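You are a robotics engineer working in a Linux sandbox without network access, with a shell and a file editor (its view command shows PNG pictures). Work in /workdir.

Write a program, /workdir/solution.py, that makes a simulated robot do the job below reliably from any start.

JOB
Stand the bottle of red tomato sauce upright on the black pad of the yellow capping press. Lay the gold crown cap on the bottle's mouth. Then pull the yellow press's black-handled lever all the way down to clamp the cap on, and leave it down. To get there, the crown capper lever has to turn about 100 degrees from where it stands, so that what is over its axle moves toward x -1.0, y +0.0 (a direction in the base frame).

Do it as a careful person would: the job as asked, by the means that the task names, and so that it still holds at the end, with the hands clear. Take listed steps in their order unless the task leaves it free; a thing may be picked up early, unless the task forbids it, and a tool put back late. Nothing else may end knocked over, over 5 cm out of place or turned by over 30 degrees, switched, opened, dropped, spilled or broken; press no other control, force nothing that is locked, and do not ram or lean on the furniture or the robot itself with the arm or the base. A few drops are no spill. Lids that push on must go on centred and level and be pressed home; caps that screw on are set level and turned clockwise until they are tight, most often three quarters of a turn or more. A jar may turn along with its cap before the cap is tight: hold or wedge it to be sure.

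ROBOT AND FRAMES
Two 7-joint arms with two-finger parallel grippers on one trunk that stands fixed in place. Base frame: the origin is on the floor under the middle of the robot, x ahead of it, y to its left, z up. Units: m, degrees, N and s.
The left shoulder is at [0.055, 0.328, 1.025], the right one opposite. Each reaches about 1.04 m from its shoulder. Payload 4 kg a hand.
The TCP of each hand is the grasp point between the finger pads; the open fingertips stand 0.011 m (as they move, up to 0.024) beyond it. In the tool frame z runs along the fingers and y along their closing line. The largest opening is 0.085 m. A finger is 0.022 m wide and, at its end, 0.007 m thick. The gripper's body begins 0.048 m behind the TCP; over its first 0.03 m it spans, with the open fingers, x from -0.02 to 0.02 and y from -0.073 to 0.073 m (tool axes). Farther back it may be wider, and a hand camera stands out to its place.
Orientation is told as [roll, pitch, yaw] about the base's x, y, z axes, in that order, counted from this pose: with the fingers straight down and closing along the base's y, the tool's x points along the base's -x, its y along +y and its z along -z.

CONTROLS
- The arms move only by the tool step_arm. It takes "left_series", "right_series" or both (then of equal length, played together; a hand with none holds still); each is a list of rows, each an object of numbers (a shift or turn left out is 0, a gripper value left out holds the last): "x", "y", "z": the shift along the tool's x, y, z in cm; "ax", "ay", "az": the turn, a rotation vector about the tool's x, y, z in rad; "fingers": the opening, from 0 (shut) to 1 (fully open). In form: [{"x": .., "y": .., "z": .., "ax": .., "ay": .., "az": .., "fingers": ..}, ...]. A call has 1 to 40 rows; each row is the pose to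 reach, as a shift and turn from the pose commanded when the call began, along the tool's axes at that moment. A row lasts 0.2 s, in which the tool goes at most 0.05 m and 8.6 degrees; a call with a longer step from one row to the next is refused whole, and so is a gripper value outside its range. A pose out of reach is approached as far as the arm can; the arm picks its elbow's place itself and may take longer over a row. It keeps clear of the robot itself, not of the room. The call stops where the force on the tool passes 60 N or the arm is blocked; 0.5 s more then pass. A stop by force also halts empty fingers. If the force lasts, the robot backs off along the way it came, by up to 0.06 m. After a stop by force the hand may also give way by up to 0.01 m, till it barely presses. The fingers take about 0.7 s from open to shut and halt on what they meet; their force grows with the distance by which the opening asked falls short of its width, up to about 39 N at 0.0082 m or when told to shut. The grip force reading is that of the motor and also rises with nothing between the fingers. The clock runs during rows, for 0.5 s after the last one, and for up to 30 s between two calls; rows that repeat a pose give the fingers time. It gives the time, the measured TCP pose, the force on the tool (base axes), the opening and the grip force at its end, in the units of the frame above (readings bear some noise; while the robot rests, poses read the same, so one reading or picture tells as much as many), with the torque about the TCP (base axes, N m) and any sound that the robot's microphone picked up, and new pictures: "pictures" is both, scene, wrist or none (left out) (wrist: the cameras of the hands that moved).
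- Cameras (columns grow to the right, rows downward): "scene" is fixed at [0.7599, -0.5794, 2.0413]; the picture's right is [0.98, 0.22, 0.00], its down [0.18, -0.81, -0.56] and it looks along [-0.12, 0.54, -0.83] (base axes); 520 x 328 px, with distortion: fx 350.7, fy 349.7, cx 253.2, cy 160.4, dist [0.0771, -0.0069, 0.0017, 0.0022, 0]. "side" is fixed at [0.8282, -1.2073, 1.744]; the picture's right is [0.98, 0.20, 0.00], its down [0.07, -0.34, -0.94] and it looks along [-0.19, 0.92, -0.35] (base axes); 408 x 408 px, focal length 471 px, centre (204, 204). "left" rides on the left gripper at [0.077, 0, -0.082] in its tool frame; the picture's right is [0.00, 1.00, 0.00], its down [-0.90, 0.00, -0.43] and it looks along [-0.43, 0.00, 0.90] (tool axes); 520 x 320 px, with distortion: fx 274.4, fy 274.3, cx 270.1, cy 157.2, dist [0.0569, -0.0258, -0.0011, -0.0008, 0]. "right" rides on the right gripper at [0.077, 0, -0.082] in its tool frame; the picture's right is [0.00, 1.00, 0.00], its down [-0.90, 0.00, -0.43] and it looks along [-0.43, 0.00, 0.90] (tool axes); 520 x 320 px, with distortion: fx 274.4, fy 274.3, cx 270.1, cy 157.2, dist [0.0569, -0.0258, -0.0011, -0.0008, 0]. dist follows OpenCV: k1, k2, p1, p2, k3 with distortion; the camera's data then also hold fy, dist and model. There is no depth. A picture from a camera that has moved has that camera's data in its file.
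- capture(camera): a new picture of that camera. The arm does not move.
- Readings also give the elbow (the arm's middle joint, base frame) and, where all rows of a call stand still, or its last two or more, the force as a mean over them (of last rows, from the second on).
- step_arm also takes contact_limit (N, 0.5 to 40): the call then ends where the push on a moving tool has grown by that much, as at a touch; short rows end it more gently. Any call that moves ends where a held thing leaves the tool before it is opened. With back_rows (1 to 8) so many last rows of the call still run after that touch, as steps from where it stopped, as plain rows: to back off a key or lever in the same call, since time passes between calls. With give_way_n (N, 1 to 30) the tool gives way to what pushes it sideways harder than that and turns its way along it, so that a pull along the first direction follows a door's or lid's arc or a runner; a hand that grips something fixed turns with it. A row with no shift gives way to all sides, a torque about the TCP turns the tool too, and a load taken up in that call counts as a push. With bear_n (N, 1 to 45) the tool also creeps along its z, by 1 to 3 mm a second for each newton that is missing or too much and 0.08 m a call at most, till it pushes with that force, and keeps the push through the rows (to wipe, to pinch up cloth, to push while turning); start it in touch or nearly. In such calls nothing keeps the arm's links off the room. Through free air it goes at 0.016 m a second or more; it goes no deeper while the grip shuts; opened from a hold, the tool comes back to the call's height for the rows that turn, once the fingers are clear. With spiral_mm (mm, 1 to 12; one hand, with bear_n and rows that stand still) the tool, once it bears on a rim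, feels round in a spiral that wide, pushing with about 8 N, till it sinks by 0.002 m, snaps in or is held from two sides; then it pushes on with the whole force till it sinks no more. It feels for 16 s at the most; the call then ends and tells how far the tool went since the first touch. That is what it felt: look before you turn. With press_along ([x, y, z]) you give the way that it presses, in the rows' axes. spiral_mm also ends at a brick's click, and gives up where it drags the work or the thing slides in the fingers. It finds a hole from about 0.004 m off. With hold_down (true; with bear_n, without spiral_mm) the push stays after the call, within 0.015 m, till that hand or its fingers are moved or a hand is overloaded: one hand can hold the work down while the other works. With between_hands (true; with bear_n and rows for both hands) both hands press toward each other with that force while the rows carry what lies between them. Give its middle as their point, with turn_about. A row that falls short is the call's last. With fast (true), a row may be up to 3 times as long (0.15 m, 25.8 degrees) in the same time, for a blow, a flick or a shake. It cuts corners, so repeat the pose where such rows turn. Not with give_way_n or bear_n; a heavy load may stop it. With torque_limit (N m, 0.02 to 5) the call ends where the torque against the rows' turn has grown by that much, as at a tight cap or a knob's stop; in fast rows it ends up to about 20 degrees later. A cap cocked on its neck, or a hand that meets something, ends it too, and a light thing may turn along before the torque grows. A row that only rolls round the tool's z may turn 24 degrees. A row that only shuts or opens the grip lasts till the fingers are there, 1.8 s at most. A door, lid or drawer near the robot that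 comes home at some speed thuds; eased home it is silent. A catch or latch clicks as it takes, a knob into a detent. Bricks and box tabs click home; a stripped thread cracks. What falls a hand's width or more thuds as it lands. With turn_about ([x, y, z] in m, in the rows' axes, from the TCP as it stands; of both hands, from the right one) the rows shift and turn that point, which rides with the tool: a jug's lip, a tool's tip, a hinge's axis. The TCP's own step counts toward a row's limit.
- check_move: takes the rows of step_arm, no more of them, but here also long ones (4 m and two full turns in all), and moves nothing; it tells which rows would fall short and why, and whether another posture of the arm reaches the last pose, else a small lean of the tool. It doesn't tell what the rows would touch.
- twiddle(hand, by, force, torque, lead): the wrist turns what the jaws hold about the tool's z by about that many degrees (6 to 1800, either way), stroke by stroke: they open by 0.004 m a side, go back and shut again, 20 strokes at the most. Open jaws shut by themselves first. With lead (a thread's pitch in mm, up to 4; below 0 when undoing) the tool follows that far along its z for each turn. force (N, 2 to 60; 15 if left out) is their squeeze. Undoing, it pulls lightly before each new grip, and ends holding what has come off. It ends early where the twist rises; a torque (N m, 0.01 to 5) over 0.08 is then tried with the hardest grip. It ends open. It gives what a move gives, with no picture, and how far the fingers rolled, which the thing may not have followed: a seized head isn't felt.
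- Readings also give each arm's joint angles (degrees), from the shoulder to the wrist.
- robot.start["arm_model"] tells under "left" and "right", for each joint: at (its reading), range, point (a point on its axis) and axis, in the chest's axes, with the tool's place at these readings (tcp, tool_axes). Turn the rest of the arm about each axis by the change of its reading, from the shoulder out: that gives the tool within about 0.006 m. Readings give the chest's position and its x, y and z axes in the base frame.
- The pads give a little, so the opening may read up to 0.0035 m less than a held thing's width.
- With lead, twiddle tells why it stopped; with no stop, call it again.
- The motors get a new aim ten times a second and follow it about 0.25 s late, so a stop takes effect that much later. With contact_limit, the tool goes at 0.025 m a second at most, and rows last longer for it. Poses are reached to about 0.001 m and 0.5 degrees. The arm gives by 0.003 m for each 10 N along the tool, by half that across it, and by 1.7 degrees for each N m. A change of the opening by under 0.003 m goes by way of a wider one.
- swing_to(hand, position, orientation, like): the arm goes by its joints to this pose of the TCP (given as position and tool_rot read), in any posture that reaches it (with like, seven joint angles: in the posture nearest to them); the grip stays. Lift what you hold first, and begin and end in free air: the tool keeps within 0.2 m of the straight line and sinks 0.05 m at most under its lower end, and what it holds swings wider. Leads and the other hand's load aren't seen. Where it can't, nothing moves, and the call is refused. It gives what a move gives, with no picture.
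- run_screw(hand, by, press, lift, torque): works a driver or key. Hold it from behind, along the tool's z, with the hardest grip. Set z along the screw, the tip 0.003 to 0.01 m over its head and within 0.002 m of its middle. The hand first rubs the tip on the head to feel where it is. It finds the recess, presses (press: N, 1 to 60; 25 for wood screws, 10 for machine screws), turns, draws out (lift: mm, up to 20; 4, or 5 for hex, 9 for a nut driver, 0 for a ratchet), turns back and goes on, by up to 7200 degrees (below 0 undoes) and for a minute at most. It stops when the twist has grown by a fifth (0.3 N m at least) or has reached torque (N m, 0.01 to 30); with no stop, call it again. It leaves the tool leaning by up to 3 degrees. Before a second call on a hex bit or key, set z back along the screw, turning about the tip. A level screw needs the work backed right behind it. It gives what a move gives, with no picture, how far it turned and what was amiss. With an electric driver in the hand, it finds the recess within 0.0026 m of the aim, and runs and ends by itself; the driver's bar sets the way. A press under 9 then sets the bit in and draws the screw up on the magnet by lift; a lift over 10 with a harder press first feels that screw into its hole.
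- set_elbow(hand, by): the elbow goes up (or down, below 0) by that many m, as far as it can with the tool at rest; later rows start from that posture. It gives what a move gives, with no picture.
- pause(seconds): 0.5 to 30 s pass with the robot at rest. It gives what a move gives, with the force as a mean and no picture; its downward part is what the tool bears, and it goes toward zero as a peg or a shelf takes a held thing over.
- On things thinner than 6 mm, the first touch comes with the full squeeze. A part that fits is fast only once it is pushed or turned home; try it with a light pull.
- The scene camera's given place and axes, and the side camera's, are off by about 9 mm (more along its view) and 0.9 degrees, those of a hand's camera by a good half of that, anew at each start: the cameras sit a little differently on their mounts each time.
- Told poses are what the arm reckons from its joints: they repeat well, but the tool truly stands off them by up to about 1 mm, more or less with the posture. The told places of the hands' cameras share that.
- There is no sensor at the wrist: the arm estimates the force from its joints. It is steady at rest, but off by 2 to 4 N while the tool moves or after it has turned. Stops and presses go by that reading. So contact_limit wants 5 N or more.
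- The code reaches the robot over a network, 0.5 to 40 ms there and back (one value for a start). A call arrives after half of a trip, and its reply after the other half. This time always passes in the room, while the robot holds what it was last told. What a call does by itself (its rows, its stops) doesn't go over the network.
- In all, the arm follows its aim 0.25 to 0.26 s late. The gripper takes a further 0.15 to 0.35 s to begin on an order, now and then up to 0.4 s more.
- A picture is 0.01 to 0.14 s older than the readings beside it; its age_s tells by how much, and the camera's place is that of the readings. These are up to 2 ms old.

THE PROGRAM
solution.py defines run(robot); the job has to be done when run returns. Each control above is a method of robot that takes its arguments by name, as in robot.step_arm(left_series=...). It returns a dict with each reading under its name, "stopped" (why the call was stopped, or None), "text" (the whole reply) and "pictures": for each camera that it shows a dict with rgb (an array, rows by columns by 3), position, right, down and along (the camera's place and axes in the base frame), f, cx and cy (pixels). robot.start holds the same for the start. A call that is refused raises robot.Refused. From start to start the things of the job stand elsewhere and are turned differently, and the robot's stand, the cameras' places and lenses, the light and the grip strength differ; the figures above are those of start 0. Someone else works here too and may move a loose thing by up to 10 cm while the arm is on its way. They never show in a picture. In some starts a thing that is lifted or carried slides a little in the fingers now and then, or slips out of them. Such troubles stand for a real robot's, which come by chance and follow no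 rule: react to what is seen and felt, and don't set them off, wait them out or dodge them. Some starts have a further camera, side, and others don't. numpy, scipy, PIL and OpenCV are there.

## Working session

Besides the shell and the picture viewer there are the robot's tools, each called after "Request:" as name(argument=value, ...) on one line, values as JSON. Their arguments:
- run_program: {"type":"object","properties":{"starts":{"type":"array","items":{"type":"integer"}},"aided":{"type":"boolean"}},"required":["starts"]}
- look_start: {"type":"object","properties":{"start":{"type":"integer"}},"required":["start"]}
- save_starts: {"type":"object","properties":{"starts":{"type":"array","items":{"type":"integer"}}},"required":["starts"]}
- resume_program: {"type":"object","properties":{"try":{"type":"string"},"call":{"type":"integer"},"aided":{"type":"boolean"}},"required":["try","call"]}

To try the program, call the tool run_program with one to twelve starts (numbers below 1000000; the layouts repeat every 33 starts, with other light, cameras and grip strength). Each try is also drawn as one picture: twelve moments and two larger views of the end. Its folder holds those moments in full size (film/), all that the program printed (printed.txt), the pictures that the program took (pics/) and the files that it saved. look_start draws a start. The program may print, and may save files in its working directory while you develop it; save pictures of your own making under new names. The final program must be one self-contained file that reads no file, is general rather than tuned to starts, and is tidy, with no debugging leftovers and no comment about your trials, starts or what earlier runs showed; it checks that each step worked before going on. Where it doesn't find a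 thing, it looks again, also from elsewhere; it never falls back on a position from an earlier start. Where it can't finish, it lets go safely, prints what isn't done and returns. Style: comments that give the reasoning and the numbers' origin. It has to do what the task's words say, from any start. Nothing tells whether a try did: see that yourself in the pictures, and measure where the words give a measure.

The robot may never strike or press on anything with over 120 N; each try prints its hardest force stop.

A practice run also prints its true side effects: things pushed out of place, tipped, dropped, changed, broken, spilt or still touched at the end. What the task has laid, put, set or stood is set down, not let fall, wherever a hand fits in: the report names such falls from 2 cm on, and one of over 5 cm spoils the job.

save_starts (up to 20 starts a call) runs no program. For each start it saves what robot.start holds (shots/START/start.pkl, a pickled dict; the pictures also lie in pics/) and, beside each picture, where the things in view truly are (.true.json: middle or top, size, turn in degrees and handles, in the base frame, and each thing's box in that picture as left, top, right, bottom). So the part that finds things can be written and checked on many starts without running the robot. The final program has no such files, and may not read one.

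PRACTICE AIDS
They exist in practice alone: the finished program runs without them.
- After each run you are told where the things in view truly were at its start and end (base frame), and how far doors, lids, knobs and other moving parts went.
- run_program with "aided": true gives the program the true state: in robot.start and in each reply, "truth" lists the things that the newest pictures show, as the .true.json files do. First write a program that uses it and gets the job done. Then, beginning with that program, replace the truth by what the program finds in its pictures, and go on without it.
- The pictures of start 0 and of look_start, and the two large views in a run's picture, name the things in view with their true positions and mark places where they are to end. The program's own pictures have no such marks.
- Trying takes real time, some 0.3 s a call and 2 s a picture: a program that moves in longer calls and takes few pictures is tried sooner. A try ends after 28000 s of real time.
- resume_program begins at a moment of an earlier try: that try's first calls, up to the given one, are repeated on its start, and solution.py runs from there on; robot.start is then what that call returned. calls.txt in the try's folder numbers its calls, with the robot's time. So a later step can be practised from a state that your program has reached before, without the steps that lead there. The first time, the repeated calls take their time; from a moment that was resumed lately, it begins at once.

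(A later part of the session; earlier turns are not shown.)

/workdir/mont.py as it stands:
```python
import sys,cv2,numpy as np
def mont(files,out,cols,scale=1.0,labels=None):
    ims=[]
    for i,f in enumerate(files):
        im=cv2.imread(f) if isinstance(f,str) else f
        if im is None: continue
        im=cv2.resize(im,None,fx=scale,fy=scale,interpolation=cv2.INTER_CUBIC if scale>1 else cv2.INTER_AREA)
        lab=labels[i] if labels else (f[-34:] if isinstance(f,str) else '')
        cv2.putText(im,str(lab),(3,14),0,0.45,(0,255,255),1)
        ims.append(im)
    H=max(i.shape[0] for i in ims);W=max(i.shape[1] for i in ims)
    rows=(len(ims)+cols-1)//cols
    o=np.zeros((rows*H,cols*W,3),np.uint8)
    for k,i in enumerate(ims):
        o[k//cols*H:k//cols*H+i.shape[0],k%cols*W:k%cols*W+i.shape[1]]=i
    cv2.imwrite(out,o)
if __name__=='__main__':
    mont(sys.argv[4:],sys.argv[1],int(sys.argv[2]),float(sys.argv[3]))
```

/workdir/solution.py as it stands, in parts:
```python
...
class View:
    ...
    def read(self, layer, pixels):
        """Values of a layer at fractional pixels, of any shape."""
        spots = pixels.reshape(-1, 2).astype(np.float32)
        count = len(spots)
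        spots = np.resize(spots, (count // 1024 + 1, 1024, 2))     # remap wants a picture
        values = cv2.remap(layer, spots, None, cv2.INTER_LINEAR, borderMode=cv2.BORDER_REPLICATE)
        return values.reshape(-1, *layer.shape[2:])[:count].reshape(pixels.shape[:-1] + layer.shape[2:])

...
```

Request:
run_program(starts=[3998,4003,4014,4015,4016,4017,4018,4023,4024,4025,4029,4032])

```text
start 3998: the program ran to its end; ended at 250 s after 147 calls; force stops 0; side effects: none; picture: runs/068_start3998/film.png
truly, at the start (base frame, m): sauce bottle middle [0.761, -0.257, 0.97], turned 28.0 degrees; capper bottle stand top [0.786, 0.11, 0.87], turned -90.0 degrees; crown cap middle [0.893, 0.221, 0.863], turned -53.0 degrees; first sauce bottle mouth top [0.761, -0.257, 1.08], turned 28.0 degrees; crown capper lever middle [0.84, 0.066, 1.407], turned to 0.0 degrees (shut 0.0, open 105.0); brass weight middle [0.736, -0.35, 0.891], turned -90.0 degrees; brass weight middle [0.736, -0.42, 0.883], turned -90.0 degrees
truly, at the end (base frame, m): sauce bottle middle [0.786, 0.109, 0.98], turned 51.0 degrees; capper bottle stand top [0.786, 0.11, 0.87], turned -90.0 degrees; crown cap middle [-29.1, 38.0, -99.997], turned -87.0 degrees; first sauce bottle mouth top [0.786, 0.109, 1.09], turned 51.0 degrees; crown capper lever middle [0.649, 0.066, 1.247], turned to 103.2 degrees (shut 0.0, open 105.0); brass weight middle [0.736, -0.35, 0.891], turned -90.0 degrees; brass weight middle [0.736, -0.42, 0.883], turned -90.0 degrees
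truly, parts that move: crown capper lever turns from 0 (shut) to 105 (open) degrees: 0 at the start, 0 to 103.3 on the way, 103.2 at the end; bottle corker ram slides from 0 (shut) to 100 (open) mm: 0 at the start, 0 to 0 on the way, 0 at the end; crown capper ram slides from 0 (shut) to 88 (open) mm: 0 at the start, 0 to 86.5 on the way, 86.5 at the end; bottle corker lever turns from 0 (shut) to 105 (open) degrees: 0 at the start, 0 to 0 on the way, 0 at the end; bottling bench cap drawer slides from 0 (shut) to 234 (open) mm: 0 at the start, 0 to 0 on the way, 0 at the end; bottling bench cork drawer slides from 0 (shut) to 234 (open) mm: 0 at the start, 0 to 0 on the way, 0 at the end; left balance pan slides from 0 (shut) to 20 (open) mm: 0 at the start, 0 to 0 on the way, 0 at the end; bottling bench label drawer slides from 0 (shut) to 234 (open) mm: 0 at the start, 0 to 0 on the way, 0 at the end

start 4003: the program ran to its end; ended at 327 s after 203 calls; force stops 0; side effects: none; picture: runs/068_start4003/film.png
truly, at the start (base frame, m): sauce bottle middle [0.898, -0.237, 0.97], turned -32.0 degrees; capper bottle stand top [0.736, 0.16, 0.87], turned -90.0 degrees; crown cap middle [0.642, 0.232, 0.863], turned -5.0 degrees; first sauce bottle mouth top [0.898, -0.237, 1.08], turned -32.0 degrees; crown capper lever middle [0.79, 0.116, 1.407], turned to 0.0 degrees (shut 0.0, open 105.0); brass weight middle [0.686, -0.3, 0.891], turned -90.0 degrees; brass weight middle [0.686, -0.37, 0.883], turned -90.0 degrees; brass weight middle [0.686, -0.425, 0.878], turned -90.0 degrees; crown capper ram middle [0.736, 0.16, 1.243], slid to 0.0 (shut 0.0, open 0.088); brass weight middle [0.686, -0.47, 0.874], turned -90.0 degrees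; brass weight middle [0.686, -0.51, 0.871], turned -90.0 degrees
truly, at the end (base frame, m): sauce bottle middle [0.739, 0.163, 0.98], turned 44.0 degrees; capper bottle stand top [0.736, 0.16, 0.87], turned -90.0 degrees; crown cap middle [-29.15, 38.05, -99.997], turned 2.0 degrees; first sauce bottle mouth top [0.739, 0.163, 1.09], turned 44.0 degrees; crown capper lever middle [0.599, 0.116, 1.247], turned to 103.2 degrees (shut 0.0, open 105.0); brass weight middle [0.686, -0.3, 0.891], turned -90.0 degrees; brass weight middle [0.686, -0.37, 0.883], turned -90.0 degrees; crown capper ram middle [0.736, 0.16, 1.156], slid to 0.0865 (shut 0.0, open 0.088); brass weight middle [0.686, -0.425, 0.878], turned -90.0 degrees; brass weight middle [0.686, -0.47, 0.874], turned -90.0 degrees; brass weight middle [0.686, -0.51, 0.871], turned -90.0 degrees
truly, parts that move: crown capper lever turns from 0 (shut) to 105 (open) degrees: 0 at the start, 0 to 103.3 on the way, 103.2 at the end; crown capper ram slides from 0 (shut) to 88 (open) mm: 0 at the start, 0 to 86.5 on the way, 86.5 at the end; bottle corker ram slides from 0 (shut) to 100 (open) mm: 0 at the start, 0 to 0 on the way, 0 at the end; bottling bench cap drawer slides from 0 (shut) to 234 (open) mm: 0 at the start, 0 to 0 on the way, 0 at the end; bottle corker lever turns from 0 (shut) to 105 (open) degrees: 0 at the start, 0 to 0 on the way, 0 at the end; left balance pan slides from 0 (shut) to 20 (open) mm: 0 at the start, 0 to 0 on the way, 0 at the end; balance beam turns from 0 (shut) to 8 (open) degrees: 0 at the start, 0 to 0 on the way, 0 at the end; right balance pan slides from 0 (shut) to 20 (open) mm: 0 at the start, 0 to 0 on the way, 0 at the end

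start 4014: the program ran to its end; ended at 349 s after 201 calls; force stops 0; side effects: none; picture: runs/068_start4014/film.png
truly, at the start (base frame, m): sauce bottle middle [0.762, -0.198, 0.97], turned 5.0 degrees; capper bottle stand top [0.81, -0.089, 0.87], turned -135.0 degrees; crown cap middle [0.9, 0.176, 0.863], turned 68.0 degrees; first sauce bottle mouth top [0.762, -0.198, 1.08], turned 5.0 degrees; crown capper lever middle [0.817, -0.158, 1.407], turned to 0.0 degrees (shut 0.0, open 105.0); brass weight middle [0.45, -0.379, 0.891], turned -135.0 degrees; brass weight middle [0.4, -0.429, 0.883], turned -135.0 degrees; brass weight middle [0.361, -0.467, 0.878], turned -135.0 degrees; brass weight middle [0.33, -0.499, 0.874], turned -135.0 degrees; brass weight middle [0.301, -0.528, 0.871], turned -135.0 degrees; left balance pan middle [0.581, -0.602, 0.966], slid to 0.0 (shut 0.0, open 0.02); bottling bench label drawer middle [0.369, -0.496, 0.752], slid to 0.0 (shut 0.0, open 0.234); balance beam middle [0.493, -0.691, 0.934], turned to 0.0 degrees (shut 0.0, open 8.0); soap block middle [0.188, -0.626, 0.879], turned -55.0 degrees
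truly, at the end (base frame, m): sauce bottle middle [0.811, -0.09, 0.98], turned 16.0 degrees; capper bottle stand top [0.81, -0.089, 0.87], turned -135.0 degrees; crown cap middle [6.47, 47.836, -99.997], turned 73.0 degrees; first sauce bottle mouth top [0.811, -0.09, 1.09], turned 16.0 degrees; crown capper lever middle [0.683, -0.024, 1.247], turned to 103.2 degrees (shut 0.0, open 105.0); brass weight middle [0.45, -0.379, 0.891], turned -135.0 degrees; brass weight middle [0.4, -0.429, 0.883], turned -135.0 degrees; brass weight middle [0.361, -0.467, 0.878], turned -135.0 degrees; brass weight middle [0.33, -0.499, 0.874], turned -135.0 degrees; brass weight middle [0.301, -0.528, 0.871], turned -135.0 degrees; left balance pan middle [0.581, -0.602, 0.966], slid to 0.0 (shut 0.0, open 0.02); bottling bench label drawer middle [0.369, -0.496, 0.752], slid to 0.0 (shut 0.0, open 0.234); balance beam middle [0.493, -0.691, 0.934], turned to 0.0 degrees (shut 0.0, open 8.0); soap block middle [0.188, -0.626, 0.879], turned -55.0 degrees
truly, parts that move: crown capper lever turns from 0 (shut) to 105 (open) degrees: 0 at the start, 0 to 103.3 on the way, 103.2 at the end; left balance pan slides from 0 (shut) to 20 (open) mm: 0 at the start, 0 to 0 on the way, 0 at the end; bottling bench label drawer slides from 0 (shut) to 234 (open) mm: 0 at the start, 0 to 0 on the way, 0 at the end; balance beam turns from 0 (shut) to 8 (open) degrees: 0 at the start, 0 to 0 on the way, 0 at the end; crown capper ram slides from 0 (shut) to 88 (open) mm: 0 at the start, 0 to 86.5 on the way, 86.5 at the end; bottle corker ram slides from 0 (shut) to 100 (open) mm: 0 at the start, 0 to 0 on the way, 0 at the end; bottling bench cap drawer slides from 0 (shut) to 234 (open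) mm: 0 at the start, 0 to 0 on the way, 0 at the end; bottling bench cork drawer slides from 0 (shut) to 234 (open) mm: 0 at the start, 0 to 0 on the way, 0 at the end

start 4015: the program ran to its end; ended at 294 s after 180 calls; force stops 0; side effects: none; picture: runs/068_start4015/film.png
truly, at the start (base frame, m): sauce bottle middle [0.632, -0.193, 0.97], turned 99.0 degrees; capper bottle stand top [0.736, 0.16, 0.87], turned -90.0 degrees; crown cap middle [0.934, 0.392, 0.863], turned 179.0 degrees; first sauce bottle mouth top [0.632, -0.193, 1.08], turned 99.0 degrees; crown capper lever middle [0.79, 0.116, 1.407], turned to 0.0 degrees (shut 0.0, open 105.0); brass weight middle [0.686, -0.3, 0.891], turned -90.0 degrees; brass weight middle [0.686, -0.37, 0.883], turned -90.0 degrees; brass weight middle [0.686, -0.425, 0.878], turned -90.0 degrees; crown capper ram middle [0.736, 0.16, 1.243], slid to 0.0 (shut 0.0, open 0.088); brass weight middle [0.686, -0.47, 0.874], turned -90.0 degrees; brass weight middle [0.686, -0.51, 0.871], turned -90.0 degrees
truly, at the end (base frame, m): sauce bottle middle [0.736, 0.16, 0.98], turned 129.0 degrees; capper bottle stand top [0.736, 0.16, 0.87], turned -90.0 degrees; crown cap middle [-29.15, 38.05, -99.997], turned 114.0 degrees; first sauce bottle mouth top [0.736, 0.16, 1.09], turned 129.0 degrees; crown capper lever middle [0.599, 0.116, 1.247], turned to 103.2 degrees (shut 0.0, open 105.0); brass weight middle [0.686, -0.3, 0.891], turned -90.0 degrees; brass weight middle [0.686, -0.37, 0.883], turned -90.0 degrees; crown capper ram middle [0.736, 0.16, 1.156], slid to 0.0865 (shut 0.0, open 0.088); brass weight middle [0.686, -0.425, 0.878], turned -90.0 degrees; brass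 weight middle [0.686, -0.47, 0.874], turned -90.0 degrees; brass weight middle [0.686, -0.51, 0.871], turned -90.0 degrees
truly, parts that move: crown capper lever turns from 0 (shut) to 105 (open) degrees: 0 at the start, 0 to 103.3 on the way, 103.2 at the end; crown capper ram slides from 0 (shut) to 88 (open) mm: 0 at the start, 0 to 86.5 on the way, 86.5 at the end; bottle corker ram slides from 0 (shut) to 100 (open) mm: 0 at the start, 0 to 0 on the way, 0 at the end; bottle corker lever turns from 0 (shut) to 105 (open) degrees: 0 at the start, 0 to 0 on the way, 0 at the end; bottling bench cap drawer slides from 0 (shut) to 234 (open) mm: 0 at the start, 0 to 0 on the way, 0 at the end; bottling bench label drawer slides from 0 (shut) to 234 (open) mm: 0 at the start, 0 to 0 on the way, 0 at the end; left balance pan slides from 0 (shut) to 20 (open) mm: 0 at the start, 0 to 0 on the way, 0 at the end; balance beam turns from 0 (shut) to 8 (open) degrees: 0 at the start, 0 to 0 on the way, 0 at the end

start 4016: the program ran to its end; ended at 265 s after 158 calls; force stops 0; side effects: none; picture: runs/068_start4016/film.png
truly, at the start (base frame, m): sauce bottle middle [0.957, 0.06, 0.97], turned 176.0 degrees; capper bottle stand top [0.686, 0.31, 0.87], turned -90.0 degrees; crown cap middle [0.618, 0.664, 0.863], turned 175.0 degrees; first sauce bottle mouth top [0.957, 0.06, 1.08], turned 176.0 degrees; crown capper lever middle [0.74, 0.266, 1.407], turned to 0.0 degrees (shut 0.0, open 105.0); crown capper ram middle [0.686, 0.31, 1.243], slid to 0.0 (shut 0.0, open 0.088); brass weight middle [0.586, -0.4, 0.868], turned -90.0 degrees; brass weight middle [0.636, -0.32, 0.874], turned -90.0 degrees; brass weight middle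 [0.636, -0.36, 0.871], turned -90.0 degrees; brass weight middle [0.636, -0.275, 0.878], turned -90.0 degrees; brass weight middle [0.636, -0.22, 0.883], turned -90.0 degrees; soap block middle [0.626, -0.51, 0.879], turned -10.0 degrees; brass weight middle [0.636, -0.15, 0.891], turned -90.0 degrees
truly, at the end (base frame, m): sauce bottle middle [0.686, 0.31, 0.98], turned -151.0 degrees; capper bottle stand top [0.686, 0.31, 0.87], turned -90.0 degrees; crown cap middle [-29.2, 38.2, -99.997], turned 151.0 degrees; first sauce bottle mouth top [0.686, 0.31, 1.09], turned -151.0 degrees; crown capper lever middle [0.549, 0.266, 1.247], turned to 103.2 degrees (shut 0.0, open 105.0); crown capper ram middle [0.686, 0.31, 1.156], slid to 0.0865 (shut 0.0, open 0.088); brass weight middle [0.586, -0.4, 0.868], turned -90.0 degrees; brass weight middle [0.636, -0.32, 0.874], turned -90.0 degrees; brass weight middle [0.636, -0.36, 0.871], turned -90.0 degrees; brass weight middle [0.636, -0.275, 0.878], turned -90.0 degrees; brass weight middle [0.636, -0.22, 0.883], turned -90.0 degrees; soap block middle [0.626, -0.51, 0.879], turned -10.0 degrees; brass weight middle [0.636, -0.15, 0.891], turned -90.0 degrees
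truly, parts that move: crown capper lever turns from 0 (shut) to 105 (open) degrees: 0 at the start, 0 to 103.3 on the way, 103.2 at the end; crown capper ram slides from 0 (shut) to 88 (open) mm: 0 at the start, 0 to 86.5 on the way, 86.5 at the end; bottle corker ram slides from 0 (shut) to 100 (open) mm: 0 at the start, 0 to 0 on the way, 0 at the end; bottle corker lever turns from 0 (shut) to 105 (open) degrees: 0 at the start, 0 to 0 on the way, 0 at the end; bottling bench cap drawer slides from 0 (shut) to 234 (open) mm: 0 at the start, 0 to 0 on the way, 0 at the end; left balance pan slides from 0 (shut) to 20 (open) mm: 0 at the start, 0 to 0 on the way, 0 at the end

start 4017: the program ran to its end; ended at 256 s after 163 calls; force stops 0; side effects: none; picture: runs/068_start4017/film.png
truly, at the start (base frame, m): sauce bottle middle [0.583, -0.346, 0.97], turned 75.0 degrees; capper bottle stand top [0.736, -0.04, 0.87], turned -90.0 degrees; crown cap middle [0.631, 0.249, 0.863], turned -170.0 degrees; first sauce bottle mouth top [0.583, -0.346, 1.08], turned 75.0 degrees; crown capper lever middle [0.79, -0.084, 1.407], turned to 0.0 degrees (shut 0.0, open 105.0); brass weight middle [0.686, -0.5, 0.891], turned -90.0 degrees
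truly, at the end (base frame, m): sauce bottle middle [0.735, -0.041, 0.98], turned 76.0 degrees; capper bottle stand top [0.736, -0.04, 0.87], turned -90.0 degrees; crown cap middle [-29.15, 37.85, -99.997], turned -174.0 degrees; first sauce bottle mouth top [0.735, -0.041, 1.09], turned 76.0 degrees; crown capper lever middle [0.599, -0.084, 1.247], turned to 103.2 degrees (shut 0.0, open 105.0); brass weight middle [0.686, -0.5, 0.891], turned -90.0 degrees
truly, parts that move: crown capper lever turns from 0 (shut) to 105 (open) degrees: 0 at the start, 0 to 103.3 on the way, 103.2 at the end; crown capper ram slides from 0 (shut) to 88 (open) mm: 0 at the start, 0 to 86.5 on the way, 86.5 at the end; bottle corker ram slides from 0 (shut) to 100 (open) mm: 0 at the start, 0 to 0 on the way, 0 at the end; bottling bench cap drawer slides from 0 (shut) to 234 (open) mm: 0 at the start, 0 to 0 on the way, 0 at the end; bottle corker lever turns from 0 (shut) to 105 (open) degrees: 0 at the start, 0 to 0 on the way, 0 at the end; bottling bench cork drawer slides from 0 (shut) to 234 (open) mm: 0 at the start, 0 to 0 on the way, 0 at the end; left balance pan slides from 0 (shut) to 20 (open) mm: 0 at the start, 0 to 0 on the way, 0 at the end; right balance pan slides from 0 (shut) to 20 (open) mm: 0 at the start, 0 to 0 on the way, 0 at the end

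start 4018: the program ran to its end; ended at 336 s after 202 calls; force stops 0; side effects: none; picture: runs/068_start4018/film.png
truly, at the start (base frame, m): sauce bottle middle [0.716, -0.432, 0.97], turned -147.0 degrees; capper bottle stand top [0.846, -0.054, 0.87], turned -135.0 degrees; crown cap middle [0.914, 0.017, 0.863], turned 13.0 degrees; first sauce bottle mouth top [0.716, -0.432, 1.08], turned -147.0 degrees; crown capper lever middle [0.852, -0.123, 1.407], turned to 0.0 degrees (shut 0.0, open 105.0); brass weight middle [0.436, -0.393, 0.883], turned -135.0 degrees; brass weight middle [0.485, -0.344, 0.891], turned -135.0 degrees; brass weight middle [0.397, -0.432, 0.878], turned -135.0 degrees; brass weight middle [0.365, -0.464, 0.874], turned -135.0 degrees; brass weight middle [0.337, -0.492, 0.871], turned -135.0 degrees; brass weight middle [0.273, -0.485, 0.868], turned -135.0 degrees; left balance pan middle [0.616, -0.566, 0.966], slid to 0.0 (shut 0.0, open 0.02); soap block middle [0.223, -0.591, 0.879], turned -55.0 degrees; bottling bench label drawer middle [0.404, -0.46, 0.752], slid to 0.0 (shut 0.0, open 0.234); balance beam middle [0.528, -0.655, 0.934], turned to 0.0 degrees (shut 0.0, open 8.0); right balance pan middle [0.439, -0.743, 0.966], slid to 0.0 (shut 0.0, open 0.02)
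truly, at the end (base frame, m): sauce bottle middle [0.846, -0.054, 0.98], turned -116.0 degrees; capper bottle stand top [0.846, -0.054, 0.87], turned -135.0 degrees; crown cap middle [6.505, 47.871, -99.997], turned -2.0 degrees; first sauce bottle mouth top [0.846, -0.054, 1.09], turned -116.0 degrees; crown capper lever middle [0.718, 0.012, 1.247], turned to 103.2 degrees (shut 0.0, open 105.0); brass weight middle [0.436, -0.393, 0.883], turned -135.0 degrees; brass weight middle [0.485, -0.344, 0.891], turned -135.0 degrees; brass weight middle [0.397, -0.432, 0.878], turned -135.0 degrees; brass weight middle [0.365, -0.464, 0.874], turned -135.0 degrees; brass weight middle [0.337, -0.492, 0.871], turned -135.0 degrees; brass weight middle [0.273, -0.485, 0.868], turned -135.0 degrees; left balance pan middle [0.616, -0.566, 0.966], slid to 0.0 (shut 0.0, open 0.02); soap block middle [0.223, -0.591, 0.879], turned -55.0 degrees; balance beam middle [0.528, -0.655, 0.934], turned to 0.0 degrees (shut 0.0, open 8.0); right balance pan middle [0.439, -0.743, 0.966], slid to 0.0 (shut 0.0, open 0.02)
truly, parts that move: crown capper lever turns from 0 (shut) to 105 (open) degrees: 0 at the start, 0 to 103.3 on the way, 103.2 at the end; left balance pan slides from 0 (shut) to 20 (open) mm: 0 at the start, 0 to 0 on the way, 0 at the end; bottling bench label drawer slides from 0 (shut) to 234 (open) mm: 0 at the start, 0 to 0 on the way, 0 at the end; balance beam turns from 0 (shut) to 8 (open) degrees: 0 at the start, 0 to 0 on the way, 0 at the end; right balance pan slides from 0 (shut) to 20 (open) mm: 0 at the start, 0 to 0 on the way, 0 at the end; crown capper ram slides from 0 (shut) to 88 (open) mm: 0 at the start, 0 to 86.5 on the way, 86.5 at the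 end; bottle corker ram slides from 0 (shut) to 100 (open) mm: 0 at the start, 0 to 0 on the way, 0 at the end; bottling bench cap drawer slides from 0 (shut) to 234 (open) mm: 0 at the start, 0 to 0 on the way, 0 at the end

start 4023: the program ran to its end; ended at 357 s after 207 calls; force stops 0; side effects: none; picture: runs/068_start4023/film.png
truly, at the start (base frame, m): sauce bottle middle [0.89, -0.354, 0.97], turned -45.0 degrees; capper bottle stand top [0.846, -0.054, 0.87], turned -135.0 degrees; crown cap middle [0.943, 0.013, 0.863], turned -171.0 degrees; first sauce bottle mouth top [0.89, -0.354, 1.08], turned -45.0 degrees; crown capper lever middle [0.852, -0.123, 1.407], turned to 0.0 degrees (shut 0.0, open 105.0); brass weight middle [0.436, -0.393, 0.883], turned -135.0 degrees; brass weight middle [0.485, -0.344, 0.891], turned -135.0 degrees; brass weight middle [0.397, -0.432, 0.878], turned -135.0 degrees; brass weight middle [0.365, -0.464, 0.874], turned -135.0 degrees; brass weight middle [0.337, -0.492, 0.871], turned -135.0 degrees; brass weight middle [0.273, -0.485, 0.868], turned -135.0 degrees; left balance pan middle [0.616, -0.566, 0.966], slid to 0.0 (shut 0.0, open 0.02); bottling bench label drawer middle [0.404, -0.46, 0.752], slid to 0.0 (shut 0.0, open 0.234); balance beam middle [0.528, -0.655, 0.934], turned to 0.0 degrees (shut 0.0, open 8.0); right balance pan middle [0.439, -0.743, 0.966], slid to 0.0 (shut 0.0, open 0.02)
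truly, at the end (base frame, m): sauce bottle middle [0.845, -0.052, 0.98], turned -45.0 degrees; capper bottle stand top [0.846, -0.054, 0.87], turned -135.0 degrees; crown cap middle [6.505, 47.871, -99.997], turned -169.0 degrees; first sauce bottle mouth top [0.845, -0.052, 1.09], turned -45.0 degrees; crown capper lever middle [0.718, 0.012, 1.247], turned to 103.2 degrees (shut 0.0, open 105.0); brass weight middle [0.436, -0.393, 0.883], turned -135.0 degrees; brass weight middle [0.485, -0.344, 0.891], turned -135.0 degrees; brass weight middle [0.397, -0.432, 0.878], turned -135.0 degrees; brass weight middle [0.365, -0.464, 0.874], turned -135.0 degrees; brass weight middle [0.337, -0.492, 0.871], turned -135.0 degrees; brass weight middle [0.273, -0.485, 0.868], turned -135.0 degrees; left balance pan middle [0.616, -0.566, 0.966], slid to 0.0 (shut 0.0, open 0.02); soap block middle [0.223, -0.591, 0.879], turned -55.0 degrees; bottling bench label drawer middle [0.404, -0.46, 0.752], slid to 0.0 (shut 0.0, open 0.234); balance beam middle [0.528, -0.655, 0.934], turned to 0.0 degrees (shut 0.0, open 8.0); right balance pan middle [0.439, -0.743, 0.966], slid to 0.0 (shut 0.0, open 0.02)
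truly, parts that move: crown capper lever turns from 0 (shut) to 105 (open) degrees: 0 at the start, 0 to 103.3 on the way, 103.2 at the end; left balance pan slides from 0 (shut) to 20 (open) mm: 0 at the start, 0 to 0 on the way, 0 at the end; bottling bench label drawer slides from 0 (shut) to 234 (open) mm: 0 at the start, 0 to 0 on the way, 0 at the end; balance beam turns from 0 (shut) to 8 (open) degrees: 0 at the start, 0 to 0 on the way, 0 at the end; right balance pan slides from 0 (shut) to 20 (open) mm: 0 at the start, 0 to 0 on the way, 0 at the end; crown capper ram slides from 0 (shut) to 88 (open) mm: 0 at the start, 0 to 86.5 on the way, 86.5 at the end; bottle corker ram slides from 0 (shut) to 100 (open) mm: 0 at the start, 0 to 0 on the way, 0 at the end; bottle corker lever turns from 0 (shut) to 105 (open) degrees: 0 at the start, 0 to 0 on the way, 0 at the end

start 4024: the program ran to its end; ended at 377 s after 228 calls; force stops 0; side effects: none; picture: runs/068_start4024/film.png
truly, at the start (base frame, m): sauce bottle middle [0.548, -0.148, 0.97], turned 28.0 degrees; capper bottle stand top [0.81, -0.089, 0.87], turned -135.0 degrees; crown cap middle [0.849, 0.0, 0.863], turned 127.0 degrees; first sauce bottle mouth top [0.548, -0.148, 1.08], turned 28.0 degrees; crown capper lever middle [0.817, -0.158, 1.407], turned to 0.0 degrees (shut 0.0, open 105.0); brass weight middle [0.45, -0.379, 0.891], turned -135.0 degrees; brass weight middle [0.4, -0.429, 0.883], turned -135.0 degrees; brass weight middle [0.361, -0.467, 0.878], turned -135.0 degrees; brass weight middle [0.33, -0.499, 0.874], turned -135.0 degrees; brass weight middle [0.301, -0.528, 0.871], turned -135.0 degrees; left balance pan middle [0.581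, -0.602, 0.966], slid to 0.0 (shut 0.0, open 0.02); bottling bench label drawer middle [0.369, -0.496, 0.752], slid to 0.0 (shut 0.0, open 0.234); balance beam middle [0.493, -0.691, 0.934], turned to 0.0 degrees (shut 0.0, open 8.0); soap block middle [0.188, -0.626, 0.879], turned -55.0 degrees
truly, at the end (base frame, m): sauce bottle middle [0.81, -0.088, 0.98], turned 29.0 degrees; capper bottle stand top [0.81, -0.089, 0.87], turned -135.0 degrees; crown cap middle [6.47, 47.836, -99.997], turned 107.0 degrees; first sauce bottle mouth top [0.81, -0.088, 1.09], turned 29.0 degrees; crown capper lever middle [0.683, -0.024, 1.247], turned to 103.2 degrees (shut 0.0, open 105.0); brass weight middle [0.45, -0.379, 0.891], turned -135.0 degrees; brass weight middle [0.4, -0.429, 0.883], turned -135.0 degrees; brass weight middle [0.361, -0.467, 0.878], turned -135.0 degrees; brass weight middle [0.33, -0.499, 0.874], turned -135.0 degrees; brass weight middle [0.301, -0.528, 0.871], turned -135.0 degrees; left balance pan middle [0.581, -0.602, 0.966], slid to 0.0 (shut 0.0, open 0.02); bottling bench label drawer middle [0.369, -0.496, 0.752], slid to 0.0 (shut 0.0, open 0.234); balance beam middle [0.493, -0.691, 0.934], turned to 0.0 degrees (shut 0.0, open 8.0); soap block middle [0.188, -0.626, 0.879], turned -55.0 degrees
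truly, parts that move: crown capper lever turns from 0 (shut) to 105 (open) degrees: 0 at the start, 0 to 103.3 on the way, 103.2 at the end; left balance pan slides from 0 (shut) to 20 (open) mm: 0 at the start, 0 to 0 on the way, 0 at the end; bottling bench label drawer slides from 0 (shut) to 234 (open) mm: 0 at the start, 0 to 0 on the way, 0 at the end; balance beam turns from 0 (shut) to 8 (open) degrees: 0 at the start, 0 to 0 on the way, 0 at the end; crown capper ram slides from 0 (shut) to 88 (open) mm: 0 at the start, 0 to 86.5 on the way, 86.5 at the end; bottle corker ram slides from 0 (shut) to 100 (open) mm: 0 at the start, 0 to 0 on the way, 0 at the end; bottling bench cap drawer slides from 0 (shut) to 234 (open) mm: 0 at the start, 0 to 0 on the way, 0 at the end; bottle corker lever turns from 0 (shut) to 105 (open) degrees: 0 at the start, 0 to 0 on the way, 0 at the end

start 4025: the program ran to its end; ended at 268 s after 156 calls; force stops 0; side effects: none; picture: runs/068_start4025/film.png
truly, at the start (base frame, m): sauce bottle middle [0.959, -0.098, 0.97], turned -99.0 degrees; capper bottle stand top [0.736, 0.16, 0.87], turned -90.0 degrees; crown cap middle [0.611, 0.224, 0.863], turned 1.0 degrees; first sauce bottle mouth top [0.959, -0.098, 1.08], turned -99.0 degrees; crown capper lever middle [0.79, 0.116, 1.407], turned to 0.0 degrees (shut 0.0, open 105.0); brass weight middle [0.686, -0.3, 0.891], turned -90.0 degrees; brass weight middle [0.686, -0.37, 0.883], turned -90.0 degrees; brass weight middle [0.686, -0.425, 0.878], turned -90.0 degrees; crown capper ram middle [0.736, 0.16, 1.243], slid to 0.0 (shut 0.0, open 0.088); brass weight middle [0.686, -0.47, 0.874], turned -90.0 degrees
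truly, at the end (base frame, m): sauce bottle middle [0.735, 0.16, 0.98], turned -83.0 degrees; capper bottle stand top [0.736, 0.16, 0.87], turned -90.0 degrees; crown cap middle [-29.15, 38.05, -99.997], turned -33.0 degrees; first sauce bottle mouth top [0.735, 0.16, 1.09], turned -83.0 degrees; crown capper lever middle [0.599, 0.116, 1.247], turned to 103.2 degrees (shut 0.0, open 105.0); brass weight middle [0.686, -0.3, 0.891], turned -90.0 degrees; crown capper ram middle [0.736, 0.16, 1.156], slid to 0.0865 (shut 0.0, open 0.088); brass weight middle [0.686, -0.425, 0.878], turned -90.0 degrees; brass weight middle [0.636, -0.55, 0.868], turned -90.0 degrees; brass weight middle [0.686, -0.51, 0.871], turned -90.0 degrees
truly, parts that move: crown capper lever turns from 0 (shut) to 105 (open) degrees: 0 at the start, 0 to 103.3 on the way, 103.2 at the end; crown capper ram slides from 0 (shut) to 88 (open) mm: 0 at the start, 0 to 86.5 on the way, 86.5 at the end; bottle corker ram slides from 0 (shut) to 100 (open) mm: 0 at the start, 0 to 0 on the way, 0 at the end; bottling bench cap drawer slides from 0 (shut) to 234 (open) mm: 0 at the start, 0 to 0 on the way, 0 at the end; bottle corker lever turns from 0 (shut) to 105 (open) degrees: 0 at the start, 0 to 0 on the way, 0 at the end; left balance pan slides from 0 (shut) to 20 (open) mm: 0 at the start, 0 to 0 on the way, 0 at the end; balance beam turns from 0 (shut) to 8 (open) degrees: 0 at the start, 0 to 0 on the way, 0 at the end

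start 4029: the program ran to its end; ended at 309 s after 174 calls; force stops 0; side effects: none; picture: runs/068_start4029/film.png
truly, at the start (base frame, m): sauce bottle middle [0.898, -0.204, 0.97], turned -88.0 degrees; capper bottle stand top [0.736, -0.04, 0.87], turned -90.0 degrees; crown cap middle [0.887, 0.147, 0.863], turned 157.0 degrees; first sauce bottle mouth top [0.898, -0.204, 1.08], turned -88.0 degrees; crown capper lever middle [0.79, -0.084, 1.407], turned to 0.0 degrees (shut 0.0, open 105.0); brass weight middle [0.686, -0.5, 0.891], turned -90.0 degrees
truly, at the end (base frame, m): sauce bottle middle [0.736, -0.04, 0.98], turned -88.0 degrees; capper bottle stand top [0.736, -0.04, 0.87], turned -90.0 degrees; crown cap middle [-29.15, 37.85, -99.997], turned 137.0 degrees; first sauce bottle mouth top [0.736, -0.04, 1.09], turned -88.0 degrees; crown capper lever middle [0.599, -0.084, 1.247], turned to 103.2 degrees (shut 0.0, open 105.0); brass weight middle [0.686, -0.5, 0.891], turned -90.0 degrees
truly, parts that move: crown capper lever turns from 0 (shut) to 105 (open) degrees: 0 at the start, 0 to 103.3 on the way, 103.2 at the end; crown capper ram slides from 0 (shut) to 88 (open) mm: 0 at the start, 0 to 86.5 on the way, 86.5 at the end; bottle corker ram slides from 0 (shut) to 100 (open) mm: 0 at the start, 0 to 0 on the way, 0 at the end; bottle corker lever turns from 0 (shut) to 105 (open) degrees: 0 at the start, 0 to 0 on the way, 0 at the end; bottling bench cap drawer slides from 0 (shut) to 234 (open) mm: 0 at the start, 0 to 0 on the way, 0 at the end; bottling bench cork drawer slides from 0 (shut) to 234 (open) mm: 0 at the start, 0 to 0 on the way, 0 at the end

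start 4032: the program ran to its end; ended at 241 s after 152 calls; force stops 0; side effects: none; picture: runs/068_start4032/film.png
truly, at the start (base frame, m): sauce bottle middle [0.296, -0.565, 0.97], turned -39.0 degrees; capper bottle stand top [0.56, -0.686, 0.87], turned 180.0 degrees; crown cap middle [0.498, -0.556, 0.863], turned 174.0 degrees; first sauce bottle mouth top [0.296, -0.565, 1.08], turned -39.0 degrees; crown capper lever middle [0.516, -0.74, 1.407], turned to 0.0 degrees (shut 0.0, open 105.0); brass weight middle [0.1, -0.636, 0.891], turned 180.0 degrees; brass weight middle [0.03, -0.636, 0.883], turned -180.0 degrees; left balance pan middle [0.035, -0.886, 0.966], slid to 0.0 (shut 0.0, open 0.02); brass weight middle [-0.025, -0.636, 0.878], turned 180.0 degrees; balance beam middle [-0.09, -0.887, 0.934], turned to 0.0 degrees (shut 0.0, open 8.0); crown capper ram middle [0.56, -0.686, 1.243], slid to 0.0 (shut 0.0, open 0.088); bottling bench label drawer middle [-0.04, -0.661, 0.752], slid to 0.0 (shut 0.0, open 0.234); bottling bench cap drawer middle [0.4, -0.661, 0.752], slid to 0.0 (shut 0.0, open 0.234)
truly, at the end (base frame, m): sauce bottle middle [0.56, -0.687, 0.98], turned -9.0 degrees; capper bottle stand top [0.56, -0.686, 0.87], turned 180.0 degrees; crown cap middle [38.45, 29.2, -99.997], turned -146.0 degrees; first sauce bottle mouth top [0.56, -0.687, 1.09], turned -9.0 degrees; crown capper lever middle [0.516, -0.549, 1.247], turned to 103.2 degrees (shut 0.0, open 105.0); brass weight middle [0.1, -0.636, 0.891], turned 180.0 degrees; brass weight middle [0.03, -0.636, 0.883], turned -180.0 degrees; left balance pan middle [0.035, -0.886, 0.966], slid to 0.0 (shut 0.0, open 0.02); brass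 weight middle [-0.025, -0.636, 0.878], turned 180.0 degrees; brass weight middle [-0.07, -0.636, 0.874], turned 180.0 degrees; balance beam middle [-0.09, -0.887, 0.934], turned to 0.0 degrees (shut 0.0, open 8.0); crown capper ram middle [0.56, -0.686, 1.156], slid to 0.0865 (shut 0.0, open 0.088); bottling bench label drawer middle [-0.04, -0.661, 0.752], slid to 0.0 (shut 0.0, open 0.234); bottling bench cap drawer middle [0.4, -0.661, 0.752], slid to 0.0 (shut 0.0, open 0.234)
truly, parts that move: crown capper lever turns from 0 (shut) to 105 (open) degrees: 0 at the start, 0 to 103.3 on the way, 103.2 at the end; left balance pan slides from 0 (shut) to 20 (open) mm: 0 at the start, 0 to 0 on the way, 0 at the end; balance beam turns from 0 (shut) to 8 (open) degrees: 0 at the start, 0 to 0 on the way, 0 at the end; crown capper ram slides from 0 (shut) to 88 (open) mm: 0 at the start, 0 to 86.5 on the way, 86.5 at the end; bottling bench label drawer slides from 0 (shut) to 234 (open) mm: 0 at the start, 0 to 0 on the way, 0 at the end; bottling bench cap drawer slides from 0 (shut) to 234 (open) mm: 0 at the start, 0 to 0 on the way, 0 at the end; bottle corker ram slides from 0 (shut) to 100 (open) mm: 0 at the start, 0 to 0 on the way, 0 at the end; bottling bench cork drawer slides from 0 (shut) to 234 (open) mm: 0 at the start, 0 to 0 on the way, 0 at the end
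```

```bash
cd /workdir; cmp solution.py runs/068_start4032/solution.py && cmp solution.py dev/old/clean_v12.py && echo same_file; cat runs/068_start*/printed.txt | wc -c; python3 - <<'E'
import cv2,glob
from mont import mont
ims=[];labs=[]
for d in sorted(glob.glob('runs/068_start*')):
    ims.append(sorted(glob.glob(d+'/film/*.png'))[-1]);labs.append(d[-4:])
mont(ims,'ends068.png',4,0.62,labs)
for d in ('4003','4024'):
    f=[x for x in sorted(glob.glob('runs/068_start%s/pics/*.png'%d)) if ('left' in x or 'right' in x) and '000_' not in x][-16:]
    ims=(ims if d!='4003' else [])+f
mont(ims,'long068.png',8,0.34,[x.split('start')[1][:4]+' '+x.split('/')[-1][:3] for x in ims])
E
```

```text
same_file
0
```

View /workdir/ends068.png

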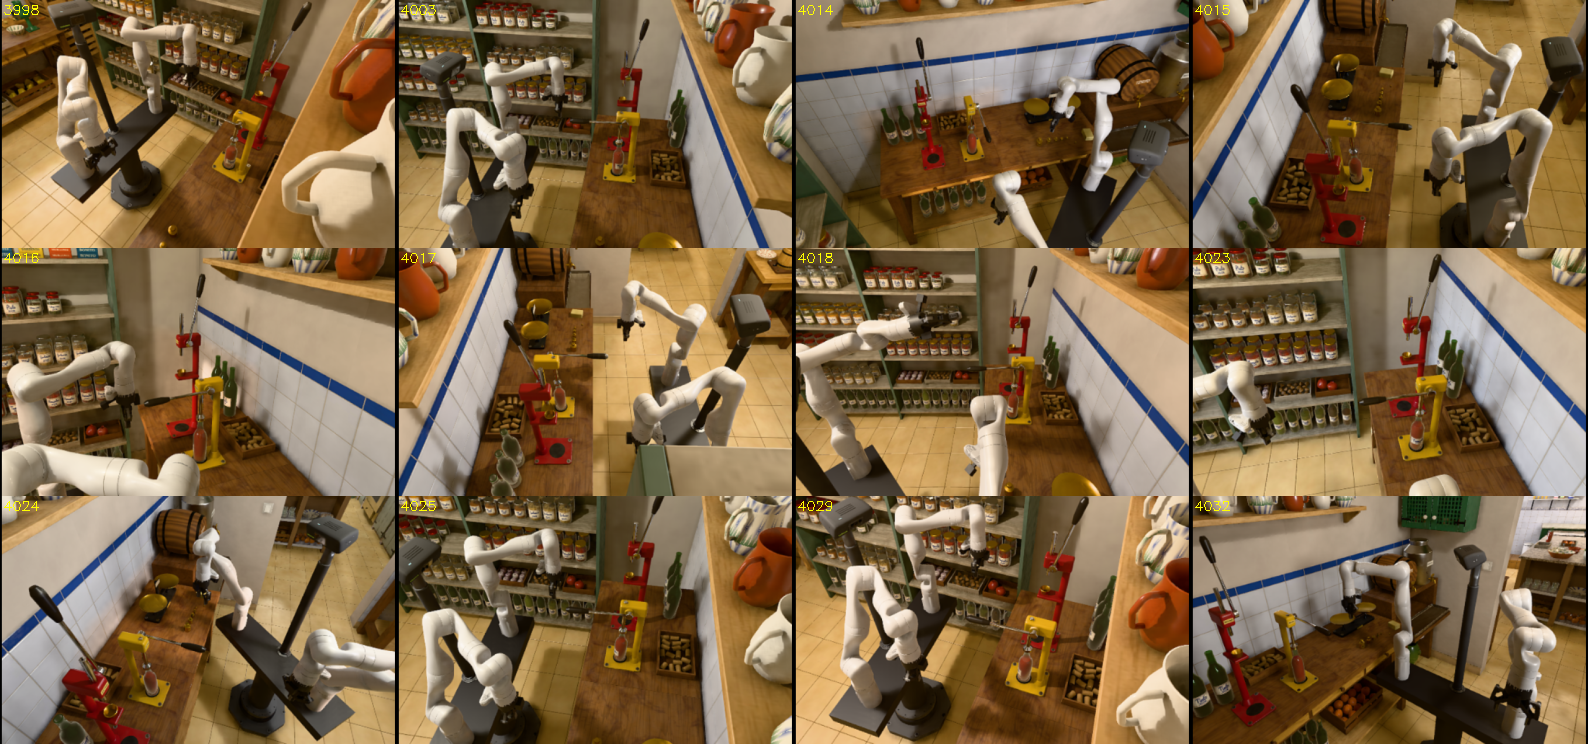

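View /workdir/long068.png

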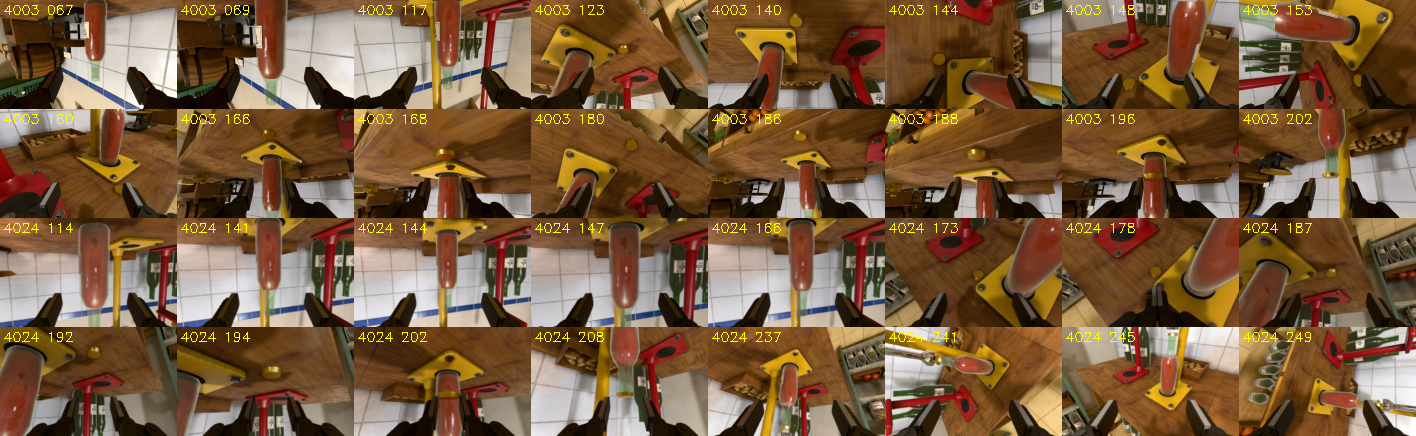

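```bash
cd /workdir && cmp solution.py dev/old/clean_v12.py && echo same && python3 -c "import ast;ast.parse(open('solution.py').read());print('parses')" && wc -l solution.py && grep -nE "open\(|truth|pickle|imwrite|\.save\(" solution.py | head
```

```text
same
parses
1907 solution.py
```

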